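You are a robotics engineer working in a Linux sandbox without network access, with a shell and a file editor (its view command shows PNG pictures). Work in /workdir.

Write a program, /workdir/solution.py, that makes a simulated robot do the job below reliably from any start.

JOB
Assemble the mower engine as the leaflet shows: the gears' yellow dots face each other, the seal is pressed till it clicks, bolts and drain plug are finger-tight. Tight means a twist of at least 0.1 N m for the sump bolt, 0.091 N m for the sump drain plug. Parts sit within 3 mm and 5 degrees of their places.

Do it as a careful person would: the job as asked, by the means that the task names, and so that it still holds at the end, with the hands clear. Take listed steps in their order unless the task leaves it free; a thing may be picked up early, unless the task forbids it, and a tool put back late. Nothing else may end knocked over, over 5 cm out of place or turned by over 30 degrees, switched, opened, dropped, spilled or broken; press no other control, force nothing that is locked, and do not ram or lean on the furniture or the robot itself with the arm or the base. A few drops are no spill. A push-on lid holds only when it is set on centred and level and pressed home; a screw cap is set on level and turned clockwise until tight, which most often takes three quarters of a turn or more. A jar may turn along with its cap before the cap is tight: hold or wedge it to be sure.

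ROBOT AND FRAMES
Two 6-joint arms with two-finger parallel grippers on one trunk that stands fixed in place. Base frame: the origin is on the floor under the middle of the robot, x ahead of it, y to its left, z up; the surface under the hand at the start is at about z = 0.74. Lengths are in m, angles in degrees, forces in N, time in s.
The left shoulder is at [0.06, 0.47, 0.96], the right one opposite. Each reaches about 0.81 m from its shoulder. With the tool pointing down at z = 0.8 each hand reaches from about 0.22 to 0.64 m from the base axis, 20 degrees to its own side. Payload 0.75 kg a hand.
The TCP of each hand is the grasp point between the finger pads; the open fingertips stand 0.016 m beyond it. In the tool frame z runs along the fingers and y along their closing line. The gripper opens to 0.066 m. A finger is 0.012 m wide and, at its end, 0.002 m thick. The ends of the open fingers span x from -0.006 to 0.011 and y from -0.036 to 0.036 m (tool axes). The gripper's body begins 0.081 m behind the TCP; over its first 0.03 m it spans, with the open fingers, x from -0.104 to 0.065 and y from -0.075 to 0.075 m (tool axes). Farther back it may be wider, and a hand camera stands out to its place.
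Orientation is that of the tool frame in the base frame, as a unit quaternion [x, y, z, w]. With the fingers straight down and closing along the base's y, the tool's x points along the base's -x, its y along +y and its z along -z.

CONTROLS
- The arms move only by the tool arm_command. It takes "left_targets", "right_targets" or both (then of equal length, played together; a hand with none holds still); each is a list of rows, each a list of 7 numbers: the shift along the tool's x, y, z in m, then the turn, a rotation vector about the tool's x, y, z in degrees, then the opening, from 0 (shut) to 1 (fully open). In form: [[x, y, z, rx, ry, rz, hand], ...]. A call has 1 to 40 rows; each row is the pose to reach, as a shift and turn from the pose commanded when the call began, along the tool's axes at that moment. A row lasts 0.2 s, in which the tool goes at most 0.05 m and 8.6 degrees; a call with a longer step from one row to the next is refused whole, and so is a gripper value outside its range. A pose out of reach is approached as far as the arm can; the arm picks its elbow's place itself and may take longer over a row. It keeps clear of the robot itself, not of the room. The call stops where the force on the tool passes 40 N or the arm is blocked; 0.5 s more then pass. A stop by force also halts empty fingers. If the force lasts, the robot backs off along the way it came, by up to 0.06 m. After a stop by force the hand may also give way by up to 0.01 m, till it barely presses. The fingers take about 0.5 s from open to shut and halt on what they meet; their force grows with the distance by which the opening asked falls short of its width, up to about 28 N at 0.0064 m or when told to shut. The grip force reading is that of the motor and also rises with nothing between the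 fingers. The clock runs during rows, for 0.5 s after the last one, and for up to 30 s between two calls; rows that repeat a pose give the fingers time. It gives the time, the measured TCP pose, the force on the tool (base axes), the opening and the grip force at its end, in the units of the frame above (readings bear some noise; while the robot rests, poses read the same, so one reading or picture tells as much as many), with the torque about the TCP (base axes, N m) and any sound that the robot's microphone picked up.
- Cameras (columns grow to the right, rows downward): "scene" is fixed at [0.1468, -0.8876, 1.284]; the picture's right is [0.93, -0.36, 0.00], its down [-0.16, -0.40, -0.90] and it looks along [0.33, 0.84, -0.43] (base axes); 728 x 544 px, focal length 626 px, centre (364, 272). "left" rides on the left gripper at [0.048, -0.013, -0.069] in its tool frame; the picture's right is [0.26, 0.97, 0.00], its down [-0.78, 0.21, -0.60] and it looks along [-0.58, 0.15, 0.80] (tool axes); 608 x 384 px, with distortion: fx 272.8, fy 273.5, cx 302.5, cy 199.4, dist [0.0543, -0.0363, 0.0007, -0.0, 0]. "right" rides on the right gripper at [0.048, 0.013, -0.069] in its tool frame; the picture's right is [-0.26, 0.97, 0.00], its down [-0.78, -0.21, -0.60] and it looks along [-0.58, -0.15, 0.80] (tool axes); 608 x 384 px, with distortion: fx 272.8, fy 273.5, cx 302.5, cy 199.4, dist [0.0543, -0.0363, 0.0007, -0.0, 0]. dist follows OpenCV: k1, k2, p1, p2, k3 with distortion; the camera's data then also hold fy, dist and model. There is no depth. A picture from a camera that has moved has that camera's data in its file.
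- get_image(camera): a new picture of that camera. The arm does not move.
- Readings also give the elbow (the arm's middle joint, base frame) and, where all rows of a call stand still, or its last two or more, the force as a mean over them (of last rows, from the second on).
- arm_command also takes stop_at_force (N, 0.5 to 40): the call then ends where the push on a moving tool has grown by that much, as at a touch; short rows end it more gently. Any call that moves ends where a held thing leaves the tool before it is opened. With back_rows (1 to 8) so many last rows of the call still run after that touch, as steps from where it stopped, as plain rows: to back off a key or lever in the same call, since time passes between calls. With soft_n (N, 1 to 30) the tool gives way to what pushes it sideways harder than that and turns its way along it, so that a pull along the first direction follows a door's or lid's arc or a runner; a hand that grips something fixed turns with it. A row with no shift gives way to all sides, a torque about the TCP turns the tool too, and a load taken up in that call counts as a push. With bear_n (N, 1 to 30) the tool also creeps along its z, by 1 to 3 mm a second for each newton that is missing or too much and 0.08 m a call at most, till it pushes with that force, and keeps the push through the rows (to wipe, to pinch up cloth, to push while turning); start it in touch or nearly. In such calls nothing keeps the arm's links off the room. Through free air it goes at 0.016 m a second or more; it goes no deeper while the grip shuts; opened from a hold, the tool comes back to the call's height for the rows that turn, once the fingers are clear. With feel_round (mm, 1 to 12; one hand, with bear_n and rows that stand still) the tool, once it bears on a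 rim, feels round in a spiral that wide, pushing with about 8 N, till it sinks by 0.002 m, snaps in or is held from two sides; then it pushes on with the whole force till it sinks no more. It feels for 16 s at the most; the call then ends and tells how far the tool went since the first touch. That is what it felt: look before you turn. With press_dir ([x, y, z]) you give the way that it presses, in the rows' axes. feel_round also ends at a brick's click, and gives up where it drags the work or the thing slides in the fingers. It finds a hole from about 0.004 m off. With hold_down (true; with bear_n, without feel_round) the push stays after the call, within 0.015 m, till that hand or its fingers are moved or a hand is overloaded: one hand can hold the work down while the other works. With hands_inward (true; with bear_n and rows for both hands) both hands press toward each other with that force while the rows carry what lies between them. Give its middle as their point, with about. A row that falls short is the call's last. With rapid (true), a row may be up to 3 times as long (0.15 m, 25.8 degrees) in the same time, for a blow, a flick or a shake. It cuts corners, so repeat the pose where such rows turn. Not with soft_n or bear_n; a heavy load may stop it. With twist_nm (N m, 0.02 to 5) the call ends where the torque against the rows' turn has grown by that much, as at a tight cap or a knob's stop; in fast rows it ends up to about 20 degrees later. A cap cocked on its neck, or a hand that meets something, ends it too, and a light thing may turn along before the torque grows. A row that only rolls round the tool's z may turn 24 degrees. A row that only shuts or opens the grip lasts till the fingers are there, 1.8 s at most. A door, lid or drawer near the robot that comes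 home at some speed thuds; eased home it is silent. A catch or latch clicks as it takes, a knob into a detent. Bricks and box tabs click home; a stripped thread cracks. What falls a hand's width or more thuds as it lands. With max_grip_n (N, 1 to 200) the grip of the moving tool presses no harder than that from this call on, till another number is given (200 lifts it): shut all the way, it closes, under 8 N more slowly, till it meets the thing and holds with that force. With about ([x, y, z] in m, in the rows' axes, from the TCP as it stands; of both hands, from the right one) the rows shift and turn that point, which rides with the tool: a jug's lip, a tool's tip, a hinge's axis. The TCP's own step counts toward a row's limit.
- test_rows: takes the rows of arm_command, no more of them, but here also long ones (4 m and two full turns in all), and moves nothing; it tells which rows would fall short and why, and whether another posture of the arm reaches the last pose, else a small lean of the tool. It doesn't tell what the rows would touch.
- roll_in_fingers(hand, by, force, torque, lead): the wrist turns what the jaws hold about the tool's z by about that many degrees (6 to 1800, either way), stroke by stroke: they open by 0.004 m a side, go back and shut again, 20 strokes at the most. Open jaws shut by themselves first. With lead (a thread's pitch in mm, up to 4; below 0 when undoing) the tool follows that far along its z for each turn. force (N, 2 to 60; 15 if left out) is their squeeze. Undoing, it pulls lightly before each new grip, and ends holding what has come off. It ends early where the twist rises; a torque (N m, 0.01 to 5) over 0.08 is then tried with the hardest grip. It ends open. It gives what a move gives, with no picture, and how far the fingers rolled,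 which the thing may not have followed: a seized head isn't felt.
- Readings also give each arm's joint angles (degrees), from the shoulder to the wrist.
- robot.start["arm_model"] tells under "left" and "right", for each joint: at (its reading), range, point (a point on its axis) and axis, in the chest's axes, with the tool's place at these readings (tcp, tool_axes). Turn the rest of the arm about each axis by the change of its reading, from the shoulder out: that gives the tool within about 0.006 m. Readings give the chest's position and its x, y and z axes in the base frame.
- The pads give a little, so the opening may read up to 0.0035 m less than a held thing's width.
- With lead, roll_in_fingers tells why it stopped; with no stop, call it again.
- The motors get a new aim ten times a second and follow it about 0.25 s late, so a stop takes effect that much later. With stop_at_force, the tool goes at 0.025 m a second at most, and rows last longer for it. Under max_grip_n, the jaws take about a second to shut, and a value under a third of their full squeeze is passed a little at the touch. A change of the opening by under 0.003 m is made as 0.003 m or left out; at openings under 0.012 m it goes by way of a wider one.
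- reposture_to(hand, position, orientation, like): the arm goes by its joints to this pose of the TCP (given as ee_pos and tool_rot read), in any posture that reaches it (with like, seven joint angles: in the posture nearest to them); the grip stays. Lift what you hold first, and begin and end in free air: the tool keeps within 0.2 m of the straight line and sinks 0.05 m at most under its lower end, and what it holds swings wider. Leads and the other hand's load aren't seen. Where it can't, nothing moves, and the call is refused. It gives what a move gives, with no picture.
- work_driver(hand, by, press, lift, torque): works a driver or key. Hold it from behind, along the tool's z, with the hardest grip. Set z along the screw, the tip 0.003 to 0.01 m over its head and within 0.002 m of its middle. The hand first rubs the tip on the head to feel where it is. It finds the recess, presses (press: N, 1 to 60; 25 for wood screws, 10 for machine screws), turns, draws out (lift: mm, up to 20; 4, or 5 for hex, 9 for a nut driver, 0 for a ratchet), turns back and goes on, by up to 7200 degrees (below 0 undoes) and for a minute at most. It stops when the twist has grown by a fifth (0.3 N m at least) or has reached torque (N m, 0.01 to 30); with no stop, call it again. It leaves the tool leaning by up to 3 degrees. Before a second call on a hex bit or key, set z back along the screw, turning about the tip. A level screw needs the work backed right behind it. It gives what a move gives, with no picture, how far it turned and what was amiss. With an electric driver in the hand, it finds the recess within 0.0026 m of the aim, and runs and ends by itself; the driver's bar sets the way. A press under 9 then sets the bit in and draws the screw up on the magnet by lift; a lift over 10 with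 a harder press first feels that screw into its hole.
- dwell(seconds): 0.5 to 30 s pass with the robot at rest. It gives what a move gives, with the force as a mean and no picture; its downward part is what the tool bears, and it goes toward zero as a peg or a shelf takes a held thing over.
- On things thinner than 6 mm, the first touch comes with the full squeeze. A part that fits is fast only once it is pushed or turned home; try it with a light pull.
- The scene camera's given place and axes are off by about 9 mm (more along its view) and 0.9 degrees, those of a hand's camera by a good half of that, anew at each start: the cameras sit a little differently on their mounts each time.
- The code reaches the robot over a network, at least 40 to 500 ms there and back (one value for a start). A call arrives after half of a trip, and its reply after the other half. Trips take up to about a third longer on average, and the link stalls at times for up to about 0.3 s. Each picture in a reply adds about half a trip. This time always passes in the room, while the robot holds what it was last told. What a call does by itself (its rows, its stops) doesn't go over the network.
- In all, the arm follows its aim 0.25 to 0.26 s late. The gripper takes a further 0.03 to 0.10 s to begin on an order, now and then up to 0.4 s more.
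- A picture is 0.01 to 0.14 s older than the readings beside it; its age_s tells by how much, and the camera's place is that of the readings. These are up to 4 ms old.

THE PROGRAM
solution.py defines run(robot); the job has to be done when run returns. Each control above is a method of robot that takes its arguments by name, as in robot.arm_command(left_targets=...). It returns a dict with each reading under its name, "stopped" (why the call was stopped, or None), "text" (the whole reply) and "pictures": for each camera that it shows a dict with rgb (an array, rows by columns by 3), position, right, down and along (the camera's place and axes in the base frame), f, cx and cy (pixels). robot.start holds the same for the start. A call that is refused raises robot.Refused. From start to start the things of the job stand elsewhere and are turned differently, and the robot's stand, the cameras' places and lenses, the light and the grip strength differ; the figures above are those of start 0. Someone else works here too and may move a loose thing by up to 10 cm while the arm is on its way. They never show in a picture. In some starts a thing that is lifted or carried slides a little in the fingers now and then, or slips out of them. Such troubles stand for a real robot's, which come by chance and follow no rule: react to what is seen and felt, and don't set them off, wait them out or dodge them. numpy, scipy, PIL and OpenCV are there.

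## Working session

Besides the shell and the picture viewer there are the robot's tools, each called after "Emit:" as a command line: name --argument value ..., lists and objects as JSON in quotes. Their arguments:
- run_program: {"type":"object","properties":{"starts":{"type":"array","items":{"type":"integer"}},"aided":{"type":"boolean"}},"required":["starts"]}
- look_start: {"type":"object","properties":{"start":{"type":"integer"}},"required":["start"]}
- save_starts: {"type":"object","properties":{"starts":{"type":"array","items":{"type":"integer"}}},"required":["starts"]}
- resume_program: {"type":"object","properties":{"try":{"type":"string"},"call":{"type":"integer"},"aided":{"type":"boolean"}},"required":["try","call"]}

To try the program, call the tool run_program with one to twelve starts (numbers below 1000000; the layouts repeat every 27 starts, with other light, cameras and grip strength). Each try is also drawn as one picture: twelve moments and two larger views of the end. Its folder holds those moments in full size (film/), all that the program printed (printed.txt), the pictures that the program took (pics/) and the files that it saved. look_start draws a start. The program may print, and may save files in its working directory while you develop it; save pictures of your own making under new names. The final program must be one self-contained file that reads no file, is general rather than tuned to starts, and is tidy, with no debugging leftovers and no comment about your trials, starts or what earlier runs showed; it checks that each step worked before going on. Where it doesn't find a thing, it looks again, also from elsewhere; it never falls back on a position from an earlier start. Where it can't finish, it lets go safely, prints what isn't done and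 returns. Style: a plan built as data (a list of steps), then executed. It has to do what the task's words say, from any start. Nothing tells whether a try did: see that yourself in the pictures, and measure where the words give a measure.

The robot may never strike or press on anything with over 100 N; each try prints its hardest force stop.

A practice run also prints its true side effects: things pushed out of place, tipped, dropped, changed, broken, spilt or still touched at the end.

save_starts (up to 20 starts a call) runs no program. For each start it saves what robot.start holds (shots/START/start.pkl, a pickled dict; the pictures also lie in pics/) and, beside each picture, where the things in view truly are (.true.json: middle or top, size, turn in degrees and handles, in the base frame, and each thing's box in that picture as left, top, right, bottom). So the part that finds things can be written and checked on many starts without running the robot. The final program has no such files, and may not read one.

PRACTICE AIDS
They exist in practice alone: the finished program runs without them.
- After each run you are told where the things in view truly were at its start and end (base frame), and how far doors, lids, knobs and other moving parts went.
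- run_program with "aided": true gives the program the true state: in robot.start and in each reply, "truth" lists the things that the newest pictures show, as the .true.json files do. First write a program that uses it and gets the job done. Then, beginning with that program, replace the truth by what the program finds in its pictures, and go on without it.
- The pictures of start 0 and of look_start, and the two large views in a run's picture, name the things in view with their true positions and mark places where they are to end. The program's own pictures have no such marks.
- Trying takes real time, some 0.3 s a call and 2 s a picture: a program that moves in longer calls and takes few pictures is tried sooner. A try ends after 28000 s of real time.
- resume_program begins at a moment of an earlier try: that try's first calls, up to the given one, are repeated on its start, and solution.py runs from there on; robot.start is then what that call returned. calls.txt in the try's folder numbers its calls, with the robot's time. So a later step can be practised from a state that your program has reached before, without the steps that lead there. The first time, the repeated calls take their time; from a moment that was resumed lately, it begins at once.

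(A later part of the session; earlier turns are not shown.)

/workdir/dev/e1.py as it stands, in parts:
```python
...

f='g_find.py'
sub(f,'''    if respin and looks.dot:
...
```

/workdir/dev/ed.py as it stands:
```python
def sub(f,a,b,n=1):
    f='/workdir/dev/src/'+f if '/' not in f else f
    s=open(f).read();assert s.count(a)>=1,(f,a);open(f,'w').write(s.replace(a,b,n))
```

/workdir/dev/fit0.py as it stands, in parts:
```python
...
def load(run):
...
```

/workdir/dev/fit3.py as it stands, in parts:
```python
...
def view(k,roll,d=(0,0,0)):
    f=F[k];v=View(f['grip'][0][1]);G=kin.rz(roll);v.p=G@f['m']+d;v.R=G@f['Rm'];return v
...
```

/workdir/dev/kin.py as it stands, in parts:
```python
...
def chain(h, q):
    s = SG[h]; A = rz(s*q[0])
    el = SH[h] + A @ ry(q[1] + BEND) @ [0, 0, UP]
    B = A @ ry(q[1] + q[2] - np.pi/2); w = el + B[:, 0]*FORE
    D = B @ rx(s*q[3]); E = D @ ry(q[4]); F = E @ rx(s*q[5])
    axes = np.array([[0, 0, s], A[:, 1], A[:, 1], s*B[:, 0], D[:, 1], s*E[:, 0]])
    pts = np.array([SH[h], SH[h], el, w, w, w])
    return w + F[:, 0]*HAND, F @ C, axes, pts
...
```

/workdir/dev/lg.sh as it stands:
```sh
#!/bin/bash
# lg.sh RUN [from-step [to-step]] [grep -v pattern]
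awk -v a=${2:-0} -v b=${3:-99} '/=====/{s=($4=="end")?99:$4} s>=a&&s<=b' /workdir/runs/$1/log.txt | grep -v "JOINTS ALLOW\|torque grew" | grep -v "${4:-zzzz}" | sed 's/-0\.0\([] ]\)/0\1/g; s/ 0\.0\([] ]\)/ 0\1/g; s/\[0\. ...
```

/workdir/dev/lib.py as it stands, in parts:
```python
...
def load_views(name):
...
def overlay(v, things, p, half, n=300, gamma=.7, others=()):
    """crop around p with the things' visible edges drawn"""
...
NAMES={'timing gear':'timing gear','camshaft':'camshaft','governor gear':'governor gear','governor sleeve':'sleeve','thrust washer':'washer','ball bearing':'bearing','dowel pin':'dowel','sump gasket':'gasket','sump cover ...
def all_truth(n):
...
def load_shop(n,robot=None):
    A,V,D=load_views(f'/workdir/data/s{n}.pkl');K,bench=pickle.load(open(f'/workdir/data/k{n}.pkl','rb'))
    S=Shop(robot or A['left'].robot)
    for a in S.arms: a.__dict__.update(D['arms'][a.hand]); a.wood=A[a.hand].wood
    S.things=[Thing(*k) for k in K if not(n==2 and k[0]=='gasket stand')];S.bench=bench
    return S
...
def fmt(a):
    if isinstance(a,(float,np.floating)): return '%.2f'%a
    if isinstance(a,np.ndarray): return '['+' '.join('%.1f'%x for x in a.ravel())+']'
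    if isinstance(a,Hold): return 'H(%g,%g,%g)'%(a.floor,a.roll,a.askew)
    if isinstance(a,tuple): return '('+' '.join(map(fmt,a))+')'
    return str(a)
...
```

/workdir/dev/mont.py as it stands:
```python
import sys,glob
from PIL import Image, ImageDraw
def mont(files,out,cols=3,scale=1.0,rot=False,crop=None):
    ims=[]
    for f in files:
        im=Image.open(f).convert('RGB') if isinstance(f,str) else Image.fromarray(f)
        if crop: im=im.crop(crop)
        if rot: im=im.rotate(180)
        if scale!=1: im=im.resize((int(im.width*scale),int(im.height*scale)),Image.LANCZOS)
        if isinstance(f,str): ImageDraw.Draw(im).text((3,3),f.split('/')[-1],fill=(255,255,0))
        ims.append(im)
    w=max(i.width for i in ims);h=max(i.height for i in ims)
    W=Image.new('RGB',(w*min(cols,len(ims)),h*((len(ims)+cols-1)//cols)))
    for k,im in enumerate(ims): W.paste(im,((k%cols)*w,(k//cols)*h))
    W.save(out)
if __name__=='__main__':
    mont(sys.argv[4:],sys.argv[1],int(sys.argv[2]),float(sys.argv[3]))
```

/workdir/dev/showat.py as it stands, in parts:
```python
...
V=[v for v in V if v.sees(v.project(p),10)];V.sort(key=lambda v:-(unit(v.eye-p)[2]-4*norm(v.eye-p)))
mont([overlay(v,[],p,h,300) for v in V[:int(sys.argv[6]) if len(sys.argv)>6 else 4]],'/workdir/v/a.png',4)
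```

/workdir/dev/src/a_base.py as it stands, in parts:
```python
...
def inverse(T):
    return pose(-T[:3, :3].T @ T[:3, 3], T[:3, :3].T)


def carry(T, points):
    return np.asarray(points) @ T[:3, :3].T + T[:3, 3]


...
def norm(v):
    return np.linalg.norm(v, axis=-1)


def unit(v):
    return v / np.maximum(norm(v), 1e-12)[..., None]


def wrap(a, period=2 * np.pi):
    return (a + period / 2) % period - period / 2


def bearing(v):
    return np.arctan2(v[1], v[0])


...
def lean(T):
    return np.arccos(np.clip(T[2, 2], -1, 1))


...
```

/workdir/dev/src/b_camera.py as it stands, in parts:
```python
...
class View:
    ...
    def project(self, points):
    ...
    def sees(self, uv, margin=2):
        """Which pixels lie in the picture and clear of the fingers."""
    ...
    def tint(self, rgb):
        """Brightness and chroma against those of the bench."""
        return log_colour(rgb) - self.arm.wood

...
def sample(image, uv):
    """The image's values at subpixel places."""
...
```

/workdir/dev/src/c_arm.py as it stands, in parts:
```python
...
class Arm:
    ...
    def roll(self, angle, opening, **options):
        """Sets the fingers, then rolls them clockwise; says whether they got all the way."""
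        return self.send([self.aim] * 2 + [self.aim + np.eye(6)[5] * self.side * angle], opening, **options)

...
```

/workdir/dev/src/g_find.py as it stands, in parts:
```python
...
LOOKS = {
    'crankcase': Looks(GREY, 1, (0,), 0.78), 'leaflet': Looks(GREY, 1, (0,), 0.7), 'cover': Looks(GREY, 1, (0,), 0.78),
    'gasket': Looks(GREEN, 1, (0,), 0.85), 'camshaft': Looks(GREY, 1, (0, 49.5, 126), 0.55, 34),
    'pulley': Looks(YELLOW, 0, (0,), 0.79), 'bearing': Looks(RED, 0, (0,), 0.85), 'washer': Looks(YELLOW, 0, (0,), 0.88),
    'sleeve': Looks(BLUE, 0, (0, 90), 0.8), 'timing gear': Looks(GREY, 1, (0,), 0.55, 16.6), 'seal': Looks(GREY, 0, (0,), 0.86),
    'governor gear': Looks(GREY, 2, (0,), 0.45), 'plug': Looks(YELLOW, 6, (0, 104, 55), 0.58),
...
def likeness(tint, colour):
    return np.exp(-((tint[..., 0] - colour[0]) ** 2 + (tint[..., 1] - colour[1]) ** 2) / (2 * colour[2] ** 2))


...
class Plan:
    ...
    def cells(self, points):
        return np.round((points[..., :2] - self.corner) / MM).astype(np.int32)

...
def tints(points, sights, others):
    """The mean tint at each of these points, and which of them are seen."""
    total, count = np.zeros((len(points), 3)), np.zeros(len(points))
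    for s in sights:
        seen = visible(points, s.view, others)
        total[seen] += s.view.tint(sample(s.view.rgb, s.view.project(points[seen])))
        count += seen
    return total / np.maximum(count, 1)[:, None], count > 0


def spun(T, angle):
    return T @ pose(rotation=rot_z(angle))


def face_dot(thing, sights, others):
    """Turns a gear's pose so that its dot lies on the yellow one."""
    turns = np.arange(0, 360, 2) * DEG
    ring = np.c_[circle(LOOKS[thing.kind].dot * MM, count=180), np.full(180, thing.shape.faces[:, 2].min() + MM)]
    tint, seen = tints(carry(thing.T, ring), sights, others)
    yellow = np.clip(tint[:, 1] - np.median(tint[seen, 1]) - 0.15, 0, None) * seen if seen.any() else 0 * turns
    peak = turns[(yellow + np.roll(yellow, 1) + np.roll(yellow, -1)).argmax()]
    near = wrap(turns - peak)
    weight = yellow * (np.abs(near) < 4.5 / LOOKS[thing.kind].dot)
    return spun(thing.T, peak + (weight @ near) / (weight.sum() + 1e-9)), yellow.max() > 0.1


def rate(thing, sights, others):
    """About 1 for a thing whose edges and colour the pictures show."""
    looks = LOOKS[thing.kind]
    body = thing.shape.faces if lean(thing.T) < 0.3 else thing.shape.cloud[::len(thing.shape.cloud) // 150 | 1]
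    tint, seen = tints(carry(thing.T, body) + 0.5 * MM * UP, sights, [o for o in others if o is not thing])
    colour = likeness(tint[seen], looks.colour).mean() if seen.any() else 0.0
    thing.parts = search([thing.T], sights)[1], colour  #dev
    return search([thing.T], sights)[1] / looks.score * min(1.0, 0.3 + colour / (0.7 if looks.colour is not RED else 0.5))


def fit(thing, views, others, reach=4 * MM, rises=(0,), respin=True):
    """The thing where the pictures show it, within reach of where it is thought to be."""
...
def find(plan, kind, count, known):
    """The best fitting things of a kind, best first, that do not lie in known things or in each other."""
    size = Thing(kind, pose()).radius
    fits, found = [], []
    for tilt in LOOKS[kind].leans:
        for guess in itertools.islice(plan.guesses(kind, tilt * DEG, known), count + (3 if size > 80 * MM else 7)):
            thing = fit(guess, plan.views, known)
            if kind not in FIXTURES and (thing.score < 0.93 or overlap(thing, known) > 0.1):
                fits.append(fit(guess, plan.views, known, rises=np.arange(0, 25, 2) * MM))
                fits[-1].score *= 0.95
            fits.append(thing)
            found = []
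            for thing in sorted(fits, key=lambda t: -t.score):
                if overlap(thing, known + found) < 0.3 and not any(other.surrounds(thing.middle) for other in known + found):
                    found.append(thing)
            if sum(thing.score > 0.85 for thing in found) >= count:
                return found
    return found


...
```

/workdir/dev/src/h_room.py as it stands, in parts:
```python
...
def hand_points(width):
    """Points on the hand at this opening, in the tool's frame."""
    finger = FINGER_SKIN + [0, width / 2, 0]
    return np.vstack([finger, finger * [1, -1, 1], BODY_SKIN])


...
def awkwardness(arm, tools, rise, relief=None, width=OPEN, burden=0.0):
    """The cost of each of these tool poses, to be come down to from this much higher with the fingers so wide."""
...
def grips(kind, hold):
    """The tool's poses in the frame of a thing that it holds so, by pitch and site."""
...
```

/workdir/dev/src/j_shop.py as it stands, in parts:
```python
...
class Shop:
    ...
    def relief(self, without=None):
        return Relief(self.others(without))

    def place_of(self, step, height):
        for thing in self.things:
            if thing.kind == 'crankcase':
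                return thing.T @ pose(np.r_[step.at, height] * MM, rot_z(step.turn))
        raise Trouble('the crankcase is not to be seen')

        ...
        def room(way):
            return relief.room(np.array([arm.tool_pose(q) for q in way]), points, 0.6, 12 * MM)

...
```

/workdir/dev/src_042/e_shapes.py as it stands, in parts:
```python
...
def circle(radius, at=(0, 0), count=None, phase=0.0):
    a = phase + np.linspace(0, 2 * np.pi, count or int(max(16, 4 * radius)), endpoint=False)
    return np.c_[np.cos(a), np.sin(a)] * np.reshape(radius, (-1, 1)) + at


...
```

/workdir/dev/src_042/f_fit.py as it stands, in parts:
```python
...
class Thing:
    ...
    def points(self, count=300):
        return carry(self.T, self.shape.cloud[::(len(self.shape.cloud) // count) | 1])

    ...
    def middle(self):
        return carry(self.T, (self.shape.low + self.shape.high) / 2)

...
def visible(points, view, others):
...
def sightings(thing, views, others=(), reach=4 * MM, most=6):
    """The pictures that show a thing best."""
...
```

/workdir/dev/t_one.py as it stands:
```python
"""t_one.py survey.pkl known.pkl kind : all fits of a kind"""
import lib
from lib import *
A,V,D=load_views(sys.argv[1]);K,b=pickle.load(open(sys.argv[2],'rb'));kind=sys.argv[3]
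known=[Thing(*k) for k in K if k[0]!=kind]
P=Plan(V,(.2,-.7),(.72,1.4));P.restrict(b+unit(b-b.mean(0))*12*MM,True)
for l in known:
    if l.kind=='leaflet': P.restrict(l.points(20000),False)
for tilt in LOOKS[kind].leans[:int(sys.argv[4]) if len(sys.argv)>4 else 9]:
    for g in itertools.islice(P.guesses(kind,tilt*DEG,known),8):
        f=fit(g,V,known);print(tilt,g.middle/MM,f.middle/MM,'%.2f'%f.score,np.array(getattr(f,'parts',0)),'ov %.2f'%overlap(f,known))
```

```bash
cd /workdir/dev; cat > showk.py <<'E'
"""showk.py kind nviews half_mm N N N : best views of the found thing in each survey"""
from lib import *
kind,nv,h=sys.argv[1],int(sys.argv[2]),float(sys.argv[3])*MM;ims=[]
for n in sys.argv[4:]:
    if n[0]=='-': continue
    A,V,D=load_views(f'/workdir/data/s{n}.pkl');K=[Thing(*k) for k in pickle.load(open(f'/workdir/data/k{n}.pkl','rb'))[0]]
    t=min((k for k in K if k.kind==kind),key=lambda k:k.score)
    for s in sightings(t,V,K)[:nv]:
        im=overlay(s.view,[t] if '-o' in sys.argv else [],t.middle,h,220,1.0);cv2.putText(im,n,(3,12),0,.45,(255,255,0));ims.append(im)
mont(ims,'/workdir/v/a.png',6)
E
OMP_NUM_THREADS=1 python showk.py 'timing gear' 3 28 33 29 42 47 49 52; grep -n "timing gear" -A14 src/e_shapes.py | sed -n 1,5p; grep -n "def timing" -A12 src/e_shapes.py
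```

```text
251:        'timing gear': Shape(23).lathe(tube(11.2, 19.5, 0, 14), shown=False).line(teeth(26, 19.5), 14)
252-                                .bore(11.2, (0, 0), 14).line(circle(2.7, (16.6, 0)), 14).done(),
253-        'sleeve': Shape(8).lathe([(3.2, 0), (5.9, 0), (6.05, 17), (0, 17), (0, 14), (3.2, 14)]).done(),
254-        'washer': Shape(19).lathe(tube(11.4, 17.85, 0, 1.8), shown=False).line(circle(11.4), 1.8).line(circle(17.85), 1.8).done(),
255-        'bearing': Shape(23).lathe(tube(11.15, 22, 0, 12)).line(circle(14.2), 12).line(circle(19.05), 12).done(),
```

View /workdir/v/a.png

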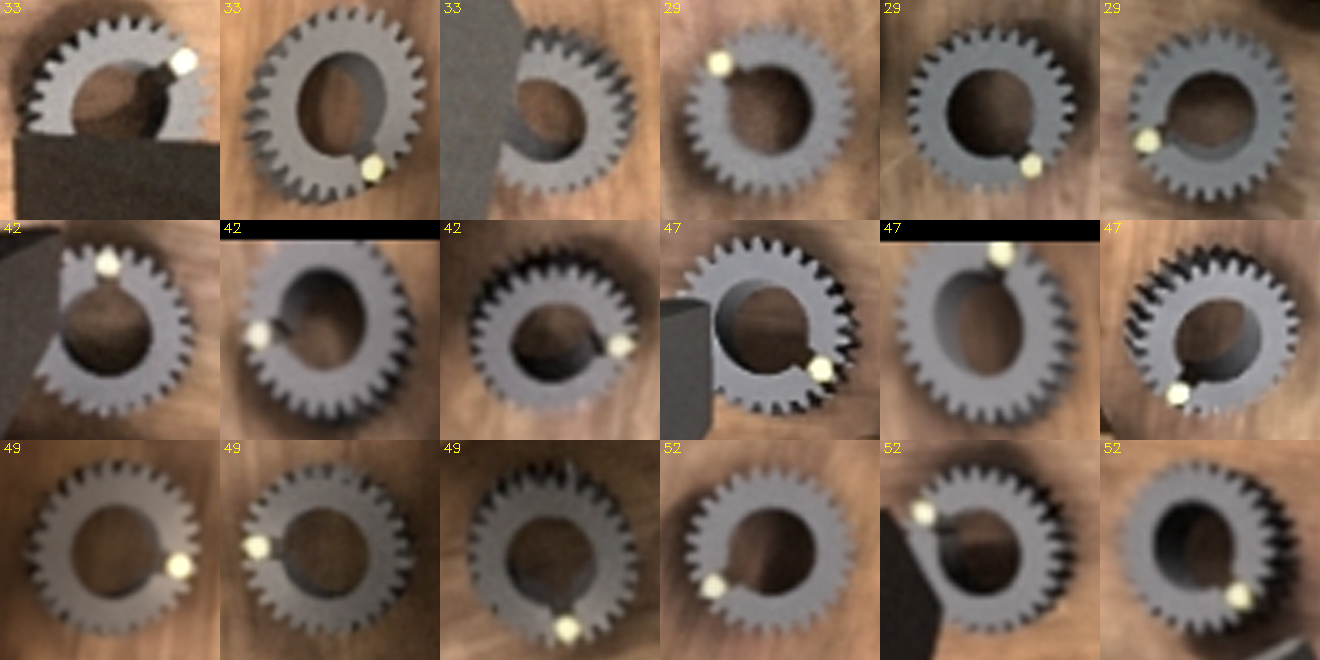

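```bash
cd /workdir/dev; OMP_NUM_THREADS=1 python - <<'E'
from lib import *
ims=[]
for n,name,h in ((33,'drive pulley',40),(33,'camshaft',60),(40,'dowel pin',25),(32,'sump drain plug',25)):
    A,V,D=load_views(f'/workdir/data/s{n}.pkl');K=[Thing(*k) for k in pickle.load(open(f'/workdir/data/k{n}.pkl','rb'))[0]]
    E=[e for e in all_truth(n) if e['name']==name] if n!=40 else [dict(centre=[.305,.178,.75]),dict(centre=[.306,-.012,.75])]
    print(n,[e['centre'] for e in E],[k.middle.round(3) for k in K if k.kind==NAMES[name]])
    p=np.array(max(E,key=lambda e:min([norm(k.middle-e['centre']) for k in K if k.kind==NAMES[name]]))['centre'])
    W=[v for v in V if v.sees(v.project(p),10)];W.sort(key=lambda v:-(unit(v.eye-p)[2]-4*norm(v.eye-p)))
    for v in W[:5]:
        ims.append(overlay(v,[],p,h*MM,240,1.))
        if 'pulley' in name: c=sample(v.rgb,v.project(p+[[.018,0,.002],[.045,0,-.01]]));print(c.ravel(),v.tint(c).ravel())
    ims+=[ims[-1]*0]*(5-len(W[:5]))
mont(ims,'/workdir/v/a.png',5)
E
```

```text
33 [[0.29, -0.349, 0.751]] [array([ 0.29, -0.35,  0.75])]
[254 225 116 199 162 131] [-0.18  0.28  1.03 -0.1  -0.16  0.82]
[255 229 119 188 153 121] [-0.19  0.28  1.05 -0.1  -0.13  0.76]
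[254 248 130 220 178 144] [-0.27  0.27  1.1  -0.09 -0.15  0.92]
[254 253 140 213 171 136] [-0.29  0.22  1.13 -0.08 -0.14  0.88]
[249 229 124 198 157 128] [-0.22  0.24  1.05 -0.07 -0.16  0.8 ]
33 [[0.482, -0.058, 0.778]] [array([ 0.42, -0.  ,  0.79])]
40 [[0.305, 0.178, 0.75], [0.306, -0.012, 0.75]] [array([0.31, 0.18, 0.75]), array([0.36, 0.26, 0.77])]
32 [[0.654, -0.406, 0.75]] [array([ 0.65, -0.41,  0.75])]
```

View /workdir/v/a.png

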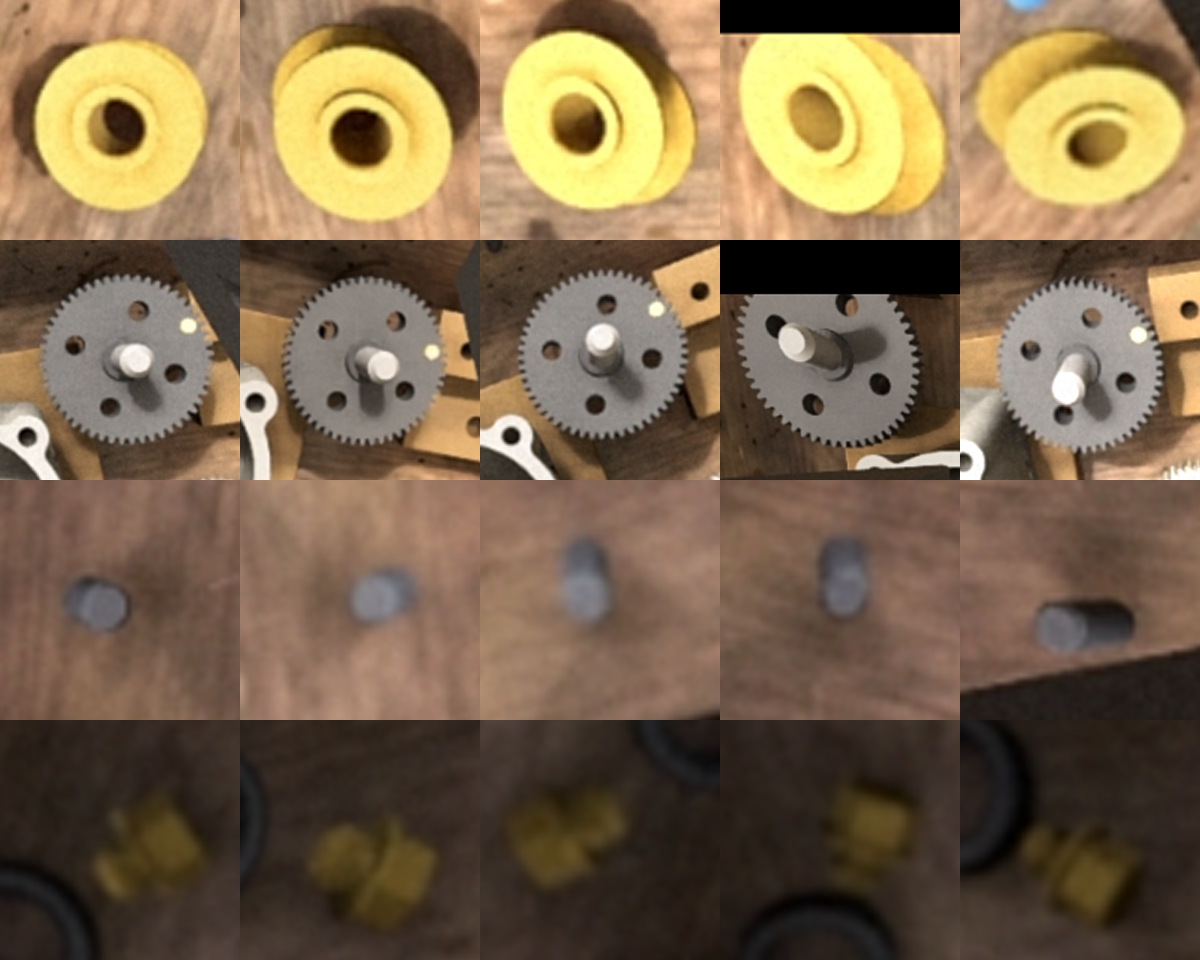

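```bash
cd /workdir/dev; export OMP_NUM_THREADS=1; python t_one.py ../data/s33.pkl ../data/k33.pkl camshaft 1 & python t_one.py ../data/s40.pkl ../data/k40.pkl dowel 1; wait
```

```text
0 [370. 205. 750.] [369.49 205.24 749.85] 0.97 [0.63 0.9 ] ov 0.79
0 [369.  19. 750.] [369.03  18.64 749.79] 0.91 [0.59 0.88] ov 0.81
0 [538.  18. 750.] [537.74  17.58 749.7 ] 0.91 [0.59 0.84] ov 0.80
0 [540. 203. 750.] [539.33 202.42 749.64] 0.88 [0.57 0.91] ov 0.80
0 [360. 264. 750.] [360.03 264.77 749.5 ] 0.33 [0.48 0.11] ov 0.05
0 [328.  99. 750.] [327.84  98.84 749.85] 0.76 [0.49 0.84] ov 0.67
0 [568. 490. 750.] [567.76 489.45 750.05] 0.86 [0.56 0.67] ov 0.33
0 [334.  59. 750.] [328.08  62.94 750.04] 0.22 [0.23 0.23] ov 0.24
0 [482. -58. 778.] [482.65 -58.24 778.52] 0.57 [0.45 0.82] ov 0.00
0 [356.  38. 778.] [360.69  36.63 778.03] 0.41 [0.32 0.96] ov 0.27
0 [388. -92. 778.] [385.8  -92.48 778.02] 0.28 [0.22 0.56] ov 0.00
0 [438.  18. 778.] [437.33  17.69 777.97] 0.25 [0.2  0.93] ov 0.19
0 [402.  12. 778.] [403.2   16.17 777.96] 0.22 [0.18 0.96] ov 0.17
0 [418.   8. 778.] [422.58   9.64 777.94] 0.35 [0.19 0.88] ov 0.13
0 [562. 306. 778.] [556.4  305.13 778.12] 0.18 [0.14 0.67] ov 0.00
0 [422.  32. 778.] [420.69  29.13 777.98] 0.33 [0.26 0.95] ov 0.09
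```

```bash
cd /workdir/dev; python - <<'E'
from ed import sub
sub('g_find.py','''    """The mean tint at each of these points, and which of them are seen."""
    total, count = np.zeros((len(points), 3)), np.zeros(len(points))
    for s in sights:
        seen = visible(points, s.view, others)
        total[seen] += s.view.tint(sample(s.view.rgb, s.view.project(points[seen])))
''','''    """The mean tint at each of these points with how often it is washed out by glare, and which of them are seen."""
    total, count = np.zeros((len(points), 4)), np.zeros(len(points))
    for s in sights:
        seen = visible(points, s.view, others)
        rgb = sample(s.view.rgb, s.view.project(points[seen]))
        total[seen] += np.c_[s.view.tint(rgb), rgb.max(1) > 245]
''')
sub('g_find.py','''    """Turns a gear's pose so that its dot lies on the yellow one."""
    turns = np.arange(0, 360, 2) * DEG
    ring = np.c_[circle(LOOKS[thing.kind].dot * MM, count=180), np.full(180, thing.shape.faces[:, 2].min() + MM)]
    tint, seen = tints(carry(thing.T, ring), sights, others)
    yellow = np.clip(tint[:, 1] - np.median(tint[seen, 1]) - 0.15, 0, None) * seen if seen.any() else 0 * turns
    peak = turns[(yellow + np.roll(yellow, 1) + np.roll(yellow, -1)).argmax()]
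    near = wrap(turns - peak)
    weight = yellow * (np.abs(near) < 4.5 / LOOKS[thing.kind].dot)
    return spun(thing.T, peak + (weight @ near) / (weight.sum() + 1e-9)), yellow.max() > 0.1
''','''    """Turns a gear's pose so that its dot lies on the spot that is brighter and yellower than both its sides."""
    turns, radius = np.arange(0, 360, 2) * DEG, LOOKS[thing.kind].dot
    ring = np.c_[circle(radius * MM, count=180), np.full(180, thing.shape.faces[:, 2].min() + MM)]
    tint, seen = tints(carry(thing.T, ring), sights, others)
    shine, aside = np.where(seen, tint[:, 1] + tint[:, 2], -np.inf), round(5.5 / radius / (2 * DEG))
    sides = np.maximum(np.roll(shine, aside), np.roll(shine, -aside))
    dot = np.maximum(shine - np.maximum(sides, np.median(shine[seen]) if seen.any() else 0) - 0.15, 0)
    peak = turns[(dot + np.roll(dot, 1) + np.roll(dot, -1)).argmax()]
    near = wrap(turns - peak)
    weight = dot * (np.abs(near) < 4.5 / radius)
    face_dot.last = dot.max(), dot[np.abs(near) > 8 / radius].max()  #dev
    return spun(thing.T, peak + (weight @ near) / (weight.sum() + 1e-9)), dot.max() > 0.2
''')
sub('g_find.py',"colour = likeness(tint[seen], looks.colour).mean() if seen.any() else 0.0","colour = np.maximum(likeness(tint, looks.colour), 0.7 * tint[:, 3])[seen].mean() if seen.any() else 0.0")
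sub('g_find.py',"count + (3 if size > 80 * MM else 7)):","count + (3 if size > 80 * MM else 7 if size > 20 * MM else 18)):")
E
cat > t_dot.py <<'E'
from lib import *
for n in map(int,sys.argv[1:]):
    A,V,D=load_views(f'/workdir/data/s{n}.pkl');K=[Thing(*k) for k in pickle.load(open(f'/workdir/data/k{n}.pkl','rb'))[0]];print(n,end=': ')
    for t in K:
        if t.kind in('timing gear','camshaft'):
            f=fit(t,V,K);e=[e for e in all_truth(n) if e['name']==t.kind]
            print('%.2f dot %.2f/%.2f d%.0f'%(f.score,*face_dot.last,wrap(bearing(f.T[:,0])-e[0]['yaw']*DEG)/DEG if e else 999),end=' | ')
    print()
E
export OMP_NUM_THREADS=1; python t_dot.py 0 1 2 3 4 5 6 7 8 9 11 12 14 19 28 29 30 > /tmp/a.txt & python t_dot.py 31 32 33 34 35 37 40 42 43 44 45 47 48 49 50 51 52 > /tmp/b.txt; wait; paste /tmp/a.txt /tmp/b.txt
```

```text
0: 0.90 dot 1.33/0.00 d180 | 1.01 dot 1.01/0.00 d-1 | 	31: 1.04 dot 1.94/0.00 d180 | 1.06 dot 1.42/0.00 d-0 | 
1: 0.96 dot 1.45/0.00 d180 | 1.06 dot 0.91/0.00 d0 | 	32: 0.85 dot 1.80/0.00 d179 | 0.84 dot 1.61/0.00 d0 | 
2: 1.02 dot 2.08/0.00 d-180 | 1.04 dot 1.14/0.00 d0 | 	33: 0.65 dot 0.78/0.74 d-110 | 1.06 dot 0.40/0.00 d-0 | 
3: 1.02 dot 2.32/0.00 d-179 | 0.98 dot 1.15/0.00 d-0 | 	34: 1.01 dot 2.27/0.00 d-180 | 0.83 dot 1.82/0.00 d-0 | 
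4: 1.01 dot 2.86/0.00 d180 | 1.03 dot 1.81/0.00 d-0 | 	35: 1.01 dot 2.34/0.00 d179 | 0.97 dot 1.71/0.00 d-1 | 
5: 0.93 dot 2.40/0.00 d180 | 0.91 dot 2.09/0.00 d0 | 	37: 0.91 dot 2.50/0.00 d180 | 0.97 dot 0.92/0.00 d0 | 
6: 1.09 dot 1.04/0.00 d-180 | 1.03 dot 0.88/0.00 d-0 | 	40: 0.94 dot 2.44/0.00 d180 | 0.87 dot 1.32/0.00 d-1 | 
7: 1.05 dot 2.70/0.00 d-180 | 0.97 dot 1.99/0.00 d-0 | 	42: 0.99 dot 0.90/0.00 d-180 | 0.98 dot 0.40/0.00 d-0 | 
8: 1.05 dot 2.74/0.00 d179 | 0.87 dot 1.48/0.00 d-1 | 	43: 1.06 dot 1.66/0.00 d-180 | 0.96 dot 1.00/0.00 d1 | 
9: 0.94 dot 1.95/0.00 d180 | 1.08 dot 1.30/0.00 d-0 | 	44: 0.90 dot 1.76/0.00 d-180 | 0.99 dot 2.12/0.00 d0 | 
11: 1.15 dot 2.80/0.00 d179 | 1.02 dot 0.72/0.00 d-1 | 	45: 0.97 dot 2.30/0.00 d-180 | 1.09 dot 0.73/0.00 d0 | 
12: 0.90 dot 0.99/0.00 d-180 | 0.95 dot 0.80/0.00 d0 | 	47: 1.06 dot 2.10/0.00 d179 | 1.06 dot 0.49/0.00 d-1 | 
14: 1.01 dot 1.36/0.00 d-180 | 0.95 dot 1.17/0.00 d1 | 	48: 1.07 dot 2.63/0.00 d-180 | 1.05 dot 1.70/0.00 d1 | 
19: 0.87 dot 1.47/0.00 d-180 | 0.89 dot 1.40/0.00 d1 | 	49: 0.95 dot 2.43/0.00 d-180 | 1.00 dot 0.47/0.00 d1 | 
28: 0.96 dot 2.71/0.00 d180 | 1.07 dot 1.22/0.00 d0 | 	50: 0.96 dot 1.21/0.00 d-180 | 1.04 dot 1.21/0.00 d1 | 
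29: 0.89 dot 1.69/0.00 d-180 | 0.97 dot 0.55/0.00 d0 | 	51: 1.09 dot 1.27/0.00 d-180 | 1.00 dot 1.73/0.00 d-0 | 
30: 0.94 dot 2.24/0.00 d-179 | 0.88 dot 1.64/0.00 d-0 | 	52: 0.94 dot 2.34/0.00 d180 | 0.87 dot 0.48/0.00 d0 | 
```

```bash
cd /workdir/dev; sed -i 's/dot.max() > 0.2$/dot.max() > 0.1/' src/g_find.py; export OMP_NUM_THREADS=1; (python t_find.py 33 40 29 42 47 49 52 32 0 14 > /tmp/f1.txt 2>&1 &); cat t_grip.py; python - <<'E'
import pickle,numpy as np
s=pickle.load(open('/workdir/shots/0/start.pkl','rb'))
for j in s['arm_model']['right']['joints'] if isinstance(s['arm_model']['right'],dict) and 'joints' in s['arm_model']['right'] else s['arm_model']['right']: print(j if not isinstance(j,dict) else j.get('range'))
E
```

```text
from lib import *
for n in map(int,sys.argv[1:]):
    S=load_shop(n);t=time.time();todo=list(S.things);out=[]
    for st in PLAN:
        c=[k for k in todo if k.kind==st.kind]
        if not c: continue
        _,th,RT=cheapest([(RT.best_pick(DETOUR).cost,th,RT) for th in c for RT in [Routes(S,st,th)]]);todo.remove(th);o=st.kind[:4]+' '
        for k in range(3):
            det=DETOUR*(1+3*k);P=RT.best_pick(det)
            if not np.isfinite(P.cost): o+='FAIL(%.2f,%.2f)'%tuple(th.middle[:2]);break
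            o+='%s%.0f%s/%.0f'%(P.arm.hand[0],np.arccos(-(th.T@P.grip)[2,2])/DEG,'(%d,%d)'%(P.hold.floor,P.hold.askew) if P.hold.cost else '',P.cost)
            g=squared(P.grip,P.hold);c0=RT.seating(P.arm,g,P.hold)[0]
            if c0<RT.least+det: break
            c1,T=RT.stopover(P.arm,g,P.hold)
            if c0<c1+det: o+='!';break
            if not np.isfinite(c1): o+='NOSPOT';break
            th.T=T;o+='>'
        out.append(o+' '*int(P.cost>7));th.T=S.place_of(st,st.seat)
    print(n,' '.join(x.strip() for x in out if '>' in x or 'FAIL' in x or 'NOSP' in x or x[-1]==' '),'t%.0f'%(time.time()-t))
at
range
point
axis
slides
tcp
tool_axes
```

```bash
cd /workdir/dev; export OMP_NUM_THREADS=1; python -c "
import pickle;s=pickle.load(open('/workdir/shots/0/start.pkl','rb'));print(s['arm_model']['right']['range'])"; python t_grip.py 37 43 44 45 48 50 51 2>&1 | cut -c1-330
```

```text
[[-175.0, 175.0], [-104.0, 70.0], [0.0, 0.0], [2.0, 178.0], [-175.0, 175.0], [-105.0, 126.0], [-175.0, 175.0]]
37 cams r30/13! wash r0/3>l0/0 bear FAIL(0.58,-0.03) dowe r0/3>l0/0 bolt r33/7 bolt r33/12 bolt r25(19,0)/15>r42/6 t13
43 cams r0/5>l20/1 dowe r0/3>l0/0 bolt r3/9>l43/6 bolt l36/10 bolt r17(19,0)/12>l40/6 bolt r22(19,-18)/13>r42/6 seal r30/9>l0/0 pull r0/3>l0/0 t32
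44 timi r0/3>l0/0 wash r0/3>l0/0 dowe r0/3>l0/0 cove FAIL(0.75,0.39) bolt r32/7 bolt l14(19,0)/11>l42/6 bolt FAIL(0.62,0.07) seal FAIL(0.60,0.00) t12
45 wash r0/3>l0/0 dowe r20/4>l0/0 bolt r32/9 bolt r40(19,0)/19>r31/6 t16
48 cams r40/12! wash r7/4>l0/0 bolt r11(19,0)/12>r42/6 bolt r19(19,0)/13>l34/7 bolt r50(1,0)/35>r31/6 t21
50 cove l30/11>l20/4 bolt r9/10>r42/6 bolt r14(19,0)/13>r42/6 bolt r20(19,0)/20>r42/6 t17
51 cams r20/5>l0/0 wash FAIL(0.39,0.06) bolt l41/7 bolt l34/7 bolt r34/9 plug r40/9>l0/0 pull l40/9 t9
```

```bash
cd /workdir/dev; cat > t_why.py <<'E'
"""t_why.py N:kind:x:y ... why a part has no pick"""
from lib import *
for a in sys.argv[1:]:
    n,kind,x,y=a.split(':');S=load_shop(int(n));th=min((t for t in S.things if t.kind.startswith(kind)),key=lambda t:norm(t.middle[:2]-[float(x),float(y)]));kind=th.kind
    idx=[s.kind for s in PLAN].index(kind)
    for st in PLAN[:idx]:
        c=[t for t in S.loose if t.kind==st.kind][0];c.T=S.place_of(st,st.seat);S.mounted.append(c)
    rel=S.relief(th);print(a,'r',[round(float(norm((th.middle-m.chain.shoulder)[:2])),3) for m in S.arms],'axis.rad',[int(np.arccos(abs(unit(th.T[:2,2])@unit((th.middle-m.chain.shoulder)[:2])))/DEG) for m in S.arms] if lean(th.T)>1 else '')
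    for arm in S.arms:
        best=[]
        for h in HOLDS[kind]:
            G=grips(kind,h).reshape(-1,4,4)
            if not len(G): continue
            T=th.T@G;c=awkwardness(arm,T,HOVER,None,0,BURDENS.get(kind,0));ok=np.flatnonzero(np.isfinite(c))
            if not len(ok): continue
            pts=hand_points(h.across*MM+6*MM);room=rel.room(T[ok],pts,3.,-1);low=(T[ok][:,2,:3]@pts.T).min(1)+T[ok][:,2,3]-BENCH
            for i,r,l in zip(ok,room,low): best.append((min(r,3*MM)+min(l+1.6*MM,0)-c[i]*1e-5,'H(%g,%g,%g) slant %.0f skew %.2f cost %.0f room %.1f low %.1f'%(h.floor,h.roll,h.askew,np.arccos(-T[i,2,2])/DEG,abs(T[i,2,1]),c[i],r/MM,l/MM)))
        print('  ',arm.hand,len(best),max(best)[1] if best else '')
E
OMP_NUM_THREADS=1 python t_why.py 37:bear:.58:-.03 44:cover:.75:.39 44:bolt:.62:.07 44:seal:.6:0 9:bolt:.55:.07 0:bolt:.59:.01 14:gov:.61:.12 51:washer:.39:.06
```

```text
37:bear:.58:-.03 r [0.722, 0.677] axis.rad 
   left 0 
   right 28 H(3,0,0) slant 30 skew 0.00 cost 3 room 0.0 low 2.1
44:cover:.75:.39 r [0.691, 1.096] axis.rad 
   left 9 H(27,0,0) slant 40 skew 0.00 cost 9 room 12.0 low 26.7
   right 0 
44:bolt:.62:.07 r [0.691, 0.779] axis.rad [83, 17]
   left 1277 H(19.5,90,0) slant 39 skew 0.03 cost 3 room 0.0 low -0.2
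   right 0 
44:seal:.6:0 r [0.712, 0.715] axis.rad 
   left 5 H(2.5,0,0) slant 40 skew 0.00 cost 5 room 0.0 low 1.8
   right 3 H(2.5,0,0) slant 40 skew 0.00 cost 6 room 0.0 low 1.8
9:bolt:.55:.07 r [0.638, 0.728] axis.rad [1, 84]
   left 2546 H(13,0,18) slant 17 skew 0.01 cost 3 room 2.0 low 2.8
   right 142 H(19.5,90,0) slant 48 skew 0.04 cost 7 room 0.0 low -0.3
0:bolt:.59:.01 r [0.701, 0.719] axis.rad [86, 3]
   left 949 H(19.5,90,0) slant 40 skew 0.03 cost 4 room 0.0 low 0.4
   right 780 H(1,0,0) slant 44 skew 0.03 cost 5 room 0.0 low 0.4
14:gov:.61:.12 r [0.657, 0.807] axis.rad 
   left 44 H(1.5,0,0) slant 30 skew 0.00 cost 2 room 0.0 low 0.9
   right 0 
51:washer:.39:.06 r [0.527, 0.629] axis.rad 
   left 254 H(-0.5,0,0) slant 2 skew 0.00 cost 0 room 0.0 low 10.7
   right 71 H(-0.5,0,0) slant 19 skew 0.02 cost 1 room 0.0 low 10.2
```

```bash
cd /workdir/dev; cat > t_why2.py <<'E'
"""t_why2.py N:kind:x:y ... the least colliding grip, drawn"""
from lib import *
from cal_runs import mosaic
ims=[]
for a in sys.argv[1:]:
    n,kind,x,y=a.split(':');S=load_shop(int(n));th=min((t for t in S.things if t.kind.startswith(kind)),key=lambda t:norm(t.middle[:2]-[float(x),float(y)]));kind=th.kind
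    for st in PLAN[:[s.kind for s in PLAN].index(kind)]:
        c=[t for t in S.loose if t.kind==st.kind][0];c.T=S.place_of(st,st.seat);S.mounted.append(c)
    rel=S.relief(th);best=[]
    for arm in S.arms:
        for h in HOLDS[kind]:
            G=grips(kind,h).reshape(-1,4,4)
            if not len(G): continue
            T=th.T@G;c=awkwardness(arm,T,HOVER,None,0,0);pts=hand_points(h.across*MM+6*MM)
            for i in np.flatnonzero(np.isfinite(c)):
                P=carry(T[i],pts);d=np.maximum(rel.maps[rel.cells(P)][:,1],BENCH-2*MM)-P[:,2];best.append((d.max(),len(best),P,d,arm.hand,h,T[i]))
    d0,_,P,d,hand,h,T=min(best);print(a,hand,fmt(h),'depth %.0f'%(d0/MM),'at',(carry(inverse(T),P[d.argmax()])/MM).round(),'slant %.0f'%(np.arccos(-T[2,2])/DEG))
    c0=th.middle[:2]-[.26,.2];H=rel.maps[...,0];i0=((c0-rel.CORNER)/MM).astype(int);im=cv2.applyColorMap(np.uint8(np.clip((H[i0[0]:i0[0]+380,i0[1]:i0[1]+400]-BENCH)/MM*2.2,0,255)),cv2.COLORMAP_BONE)[::-1,::-1].copy()
    px=lambda p:(int(399-(p[1]-c0[1])/MM),int(379-(p[0]-c0[0])/MM))
    for p in th.points(600): cv2.circle(im,px(p),0,(255,255,0))
    for p,e in zip(P,d): cv2.circle(im,px(p),1 if e>0 else 0,(255,0,0) if e>0 else (0,200,0),-1)
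    cv2.putText(im,a,(3,12),0,.45,(255,255,0));ims.append(im)
mont(ims,'/workdir/v/a.png',3)
E
OMP_NUM_THREADS=1 python t_why2.py 37:bear:.58:-.03 44:bolt:.62:.07 44:seal:.6:0 9:bolt:.55:.07 0:bolt:.59:.01 14:gov:.61:.12
```

```text
37:bear:.58:-.03 right H(3,0,0) depth 2 at [12. 30.  0.] slant 30
44:bolt:.62:.07 left H(1,0,50) depth 52 at [ 20.  33. -40.] slant 42
44:seal:.6:0 right H(2.5,0,0) depth 36 at [-20. -78. -79.] slant 40
9:bolt:.55:.07 left H(13,0,18) depth -1 at [ 32. -65. -92.] slant 17
0:bolt:.59:.01 right H(7,0,18) depth 4 at [ 20.  65. -79.] slant 48
14:gov:.61:.12 left H(1.5,0,0) depth 0 at [ 58. -28. -77.] slant 20
```

View /workdir/v/a.png

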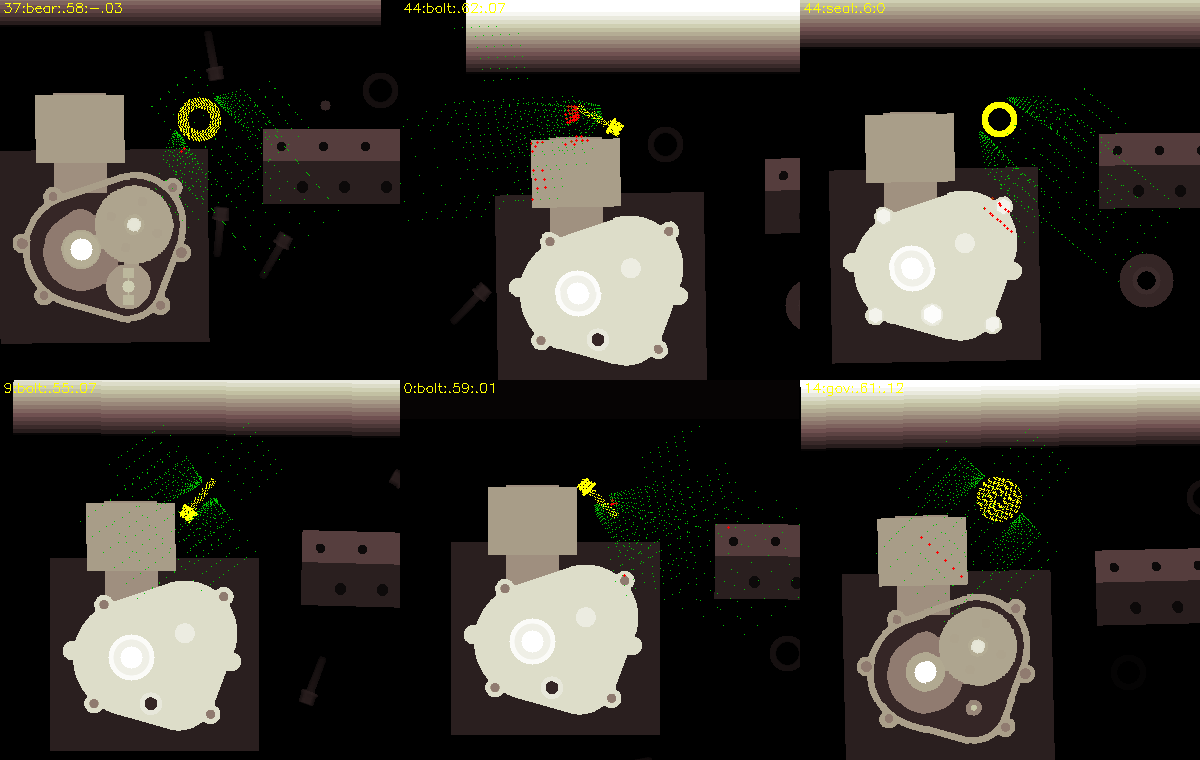

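```bash
cd /workdir/dev
W=125 ./lg.sh 053_start34 10 11 'stock\|found\|haul\|recognise\|at grip' | head -48; cat /tmp/f1.txt | cut -c1-140
```

```text
811 ===== 10 bolt real 2261 cpu 174
811 pick bolt right 5.96 H(40.3,0,0) 42.30
822 shut 13.40 33.30 [0.7 0 -0.2 -19.4 0.5 -22.9]
824 measure bolt [0 0.4 -0.2 -0.6 -0.3 0] 1.10 13.40 #96
826 measure bolt [0.4 -0.2 -0.7 0 0.6 0] 1.07 13.30 #97
829 over mouth [-0.6 -0.4 -3.7 -0.2 0.4 -0.5]
830 dipped -7.33 [-0.3 2.4 0 0.5 0.2 -0.4] [-3.2 -4.0 1.0]
831 measure bolt [-0.3 0 0.2 0.1 -0.7 0] 1.02 13.30 #98
832 seated 0.25 [-0.6 1.7 0 0.0 0.1 0] [0.1 0 0.6]
836 gauge bolt [-0.4 -0.1 8.8 0.1 -0.1 143.4] 8.82 1.18 #99
836 stand left 0.57 0.00
842 stroke 0 -119.61 11.70 [0.5 0.3 1.7] [2.1 -1.6 9.7]
861 stroke 8 -119.19 11.70 [0.6 -0.2 -0.8] [2.1 -1.1 0.4]
881 stroke 16 -119.31 11.70 [0.5 -0.4 1.1] [5.5 -5.3 -1.0]
884 stroke 17 -117.60 11.90 [0.6 0.3 0.5] [-0.5 -0.1 -0.2]
891 stroke 18 -1.21 11.90 [0 -0.2 -0.3] [-2.2 2.6 -1.9]
895 gauge bolt [0.2 0.3 0 0.1 0 142.2] 0.03 0.80 #100
895 stand left 3.18 0.00
897 gauge bolt [0.2 0.3 -0.2 0.1 -0.1 140.9] -0.23 0.88 #101
897 ===== 11 bolt real 2473 cpu 182
897 pick bolt right 11.53 H(19,0,0) 19.01
909 shut 5.40 33.70 [-0.2 0 -1.0 -23.4 -0.9 -5.2]
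911 slid? 0.56 0.78 [2.2 -0.1 -0.6 -0.5 0.7 -0.1]
911 measure bolt [2.2 -0.1 -0.6 -0.5 0.7 -0.1] 0.78 5.40 #104
913 measure bolt [-0.2 -0.1 0.4 -0.1 0.2 0] 0.83 5.40 #105
915 down [-0.5 -0.7 -1.6 -0.1 0.1 -0.1]
919 pick bolt right 5.88 H(40.3,0,0) 43.02
930 shut 13.30 32.80 [0.6 0 -0.3 15.5 0.3 18.3]
932 slid? 0.90 1.10 [0.9 0.1 0.1 -0.4 -0.2 0]
932 measure bolt [0.9 0.1 0.1 -0.4 -0.2 0] 1.10 13.30 #109
934 measure bolt [-0.2 -0.2 0 -0.2 -0.3 -0.1] 1.03 13.30 #110
938 over mouth [-0.5 0 -2.2 -0.3 -0.2 0.2]
939 dipped -9.20 [0.6 1.5 0 0.3 -0.9 0.3] [-5.7 -3.4 0.1]
940 measure bolt [-0.3 0.1 0.2 -0.1 -0.5 0] 1.04 13.30 #111
941 seated -0.12 [-0.7 0.1 0 0.0 0 0.1] [1.3 0.9 1.0]
945 gauge bolt [-0.1 0.4 7.0 0 0 175.4] 6.99 0.94 #112
945 stand left inf 0.00
945 TROUBLE no hand reaches the engine
946 gauge bolt [-0.2 0 6.9 0 0 175.3] 6.90 0.94 #113
946 stand left inf 0.00
946 TROUBLE no hand reaches the engine
947 gauge bolt [-0.2 -0.1 6.7 0 0 175.4] 6.68 0.92 #114
947 stand left inf 0.00
947 TROUBLE no hand reaches the engine
948 gauge bolt [0.1 -0.1 7.5 -0.1 0 175.1] 7.52 0.89 #115
948 stand left inf 0.00
948 TROUBLE no hand reaches the engine
949 gauge bolt [-0.1 0.4 6.8 0 0 175.4] 6.82 0.93 #116
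```

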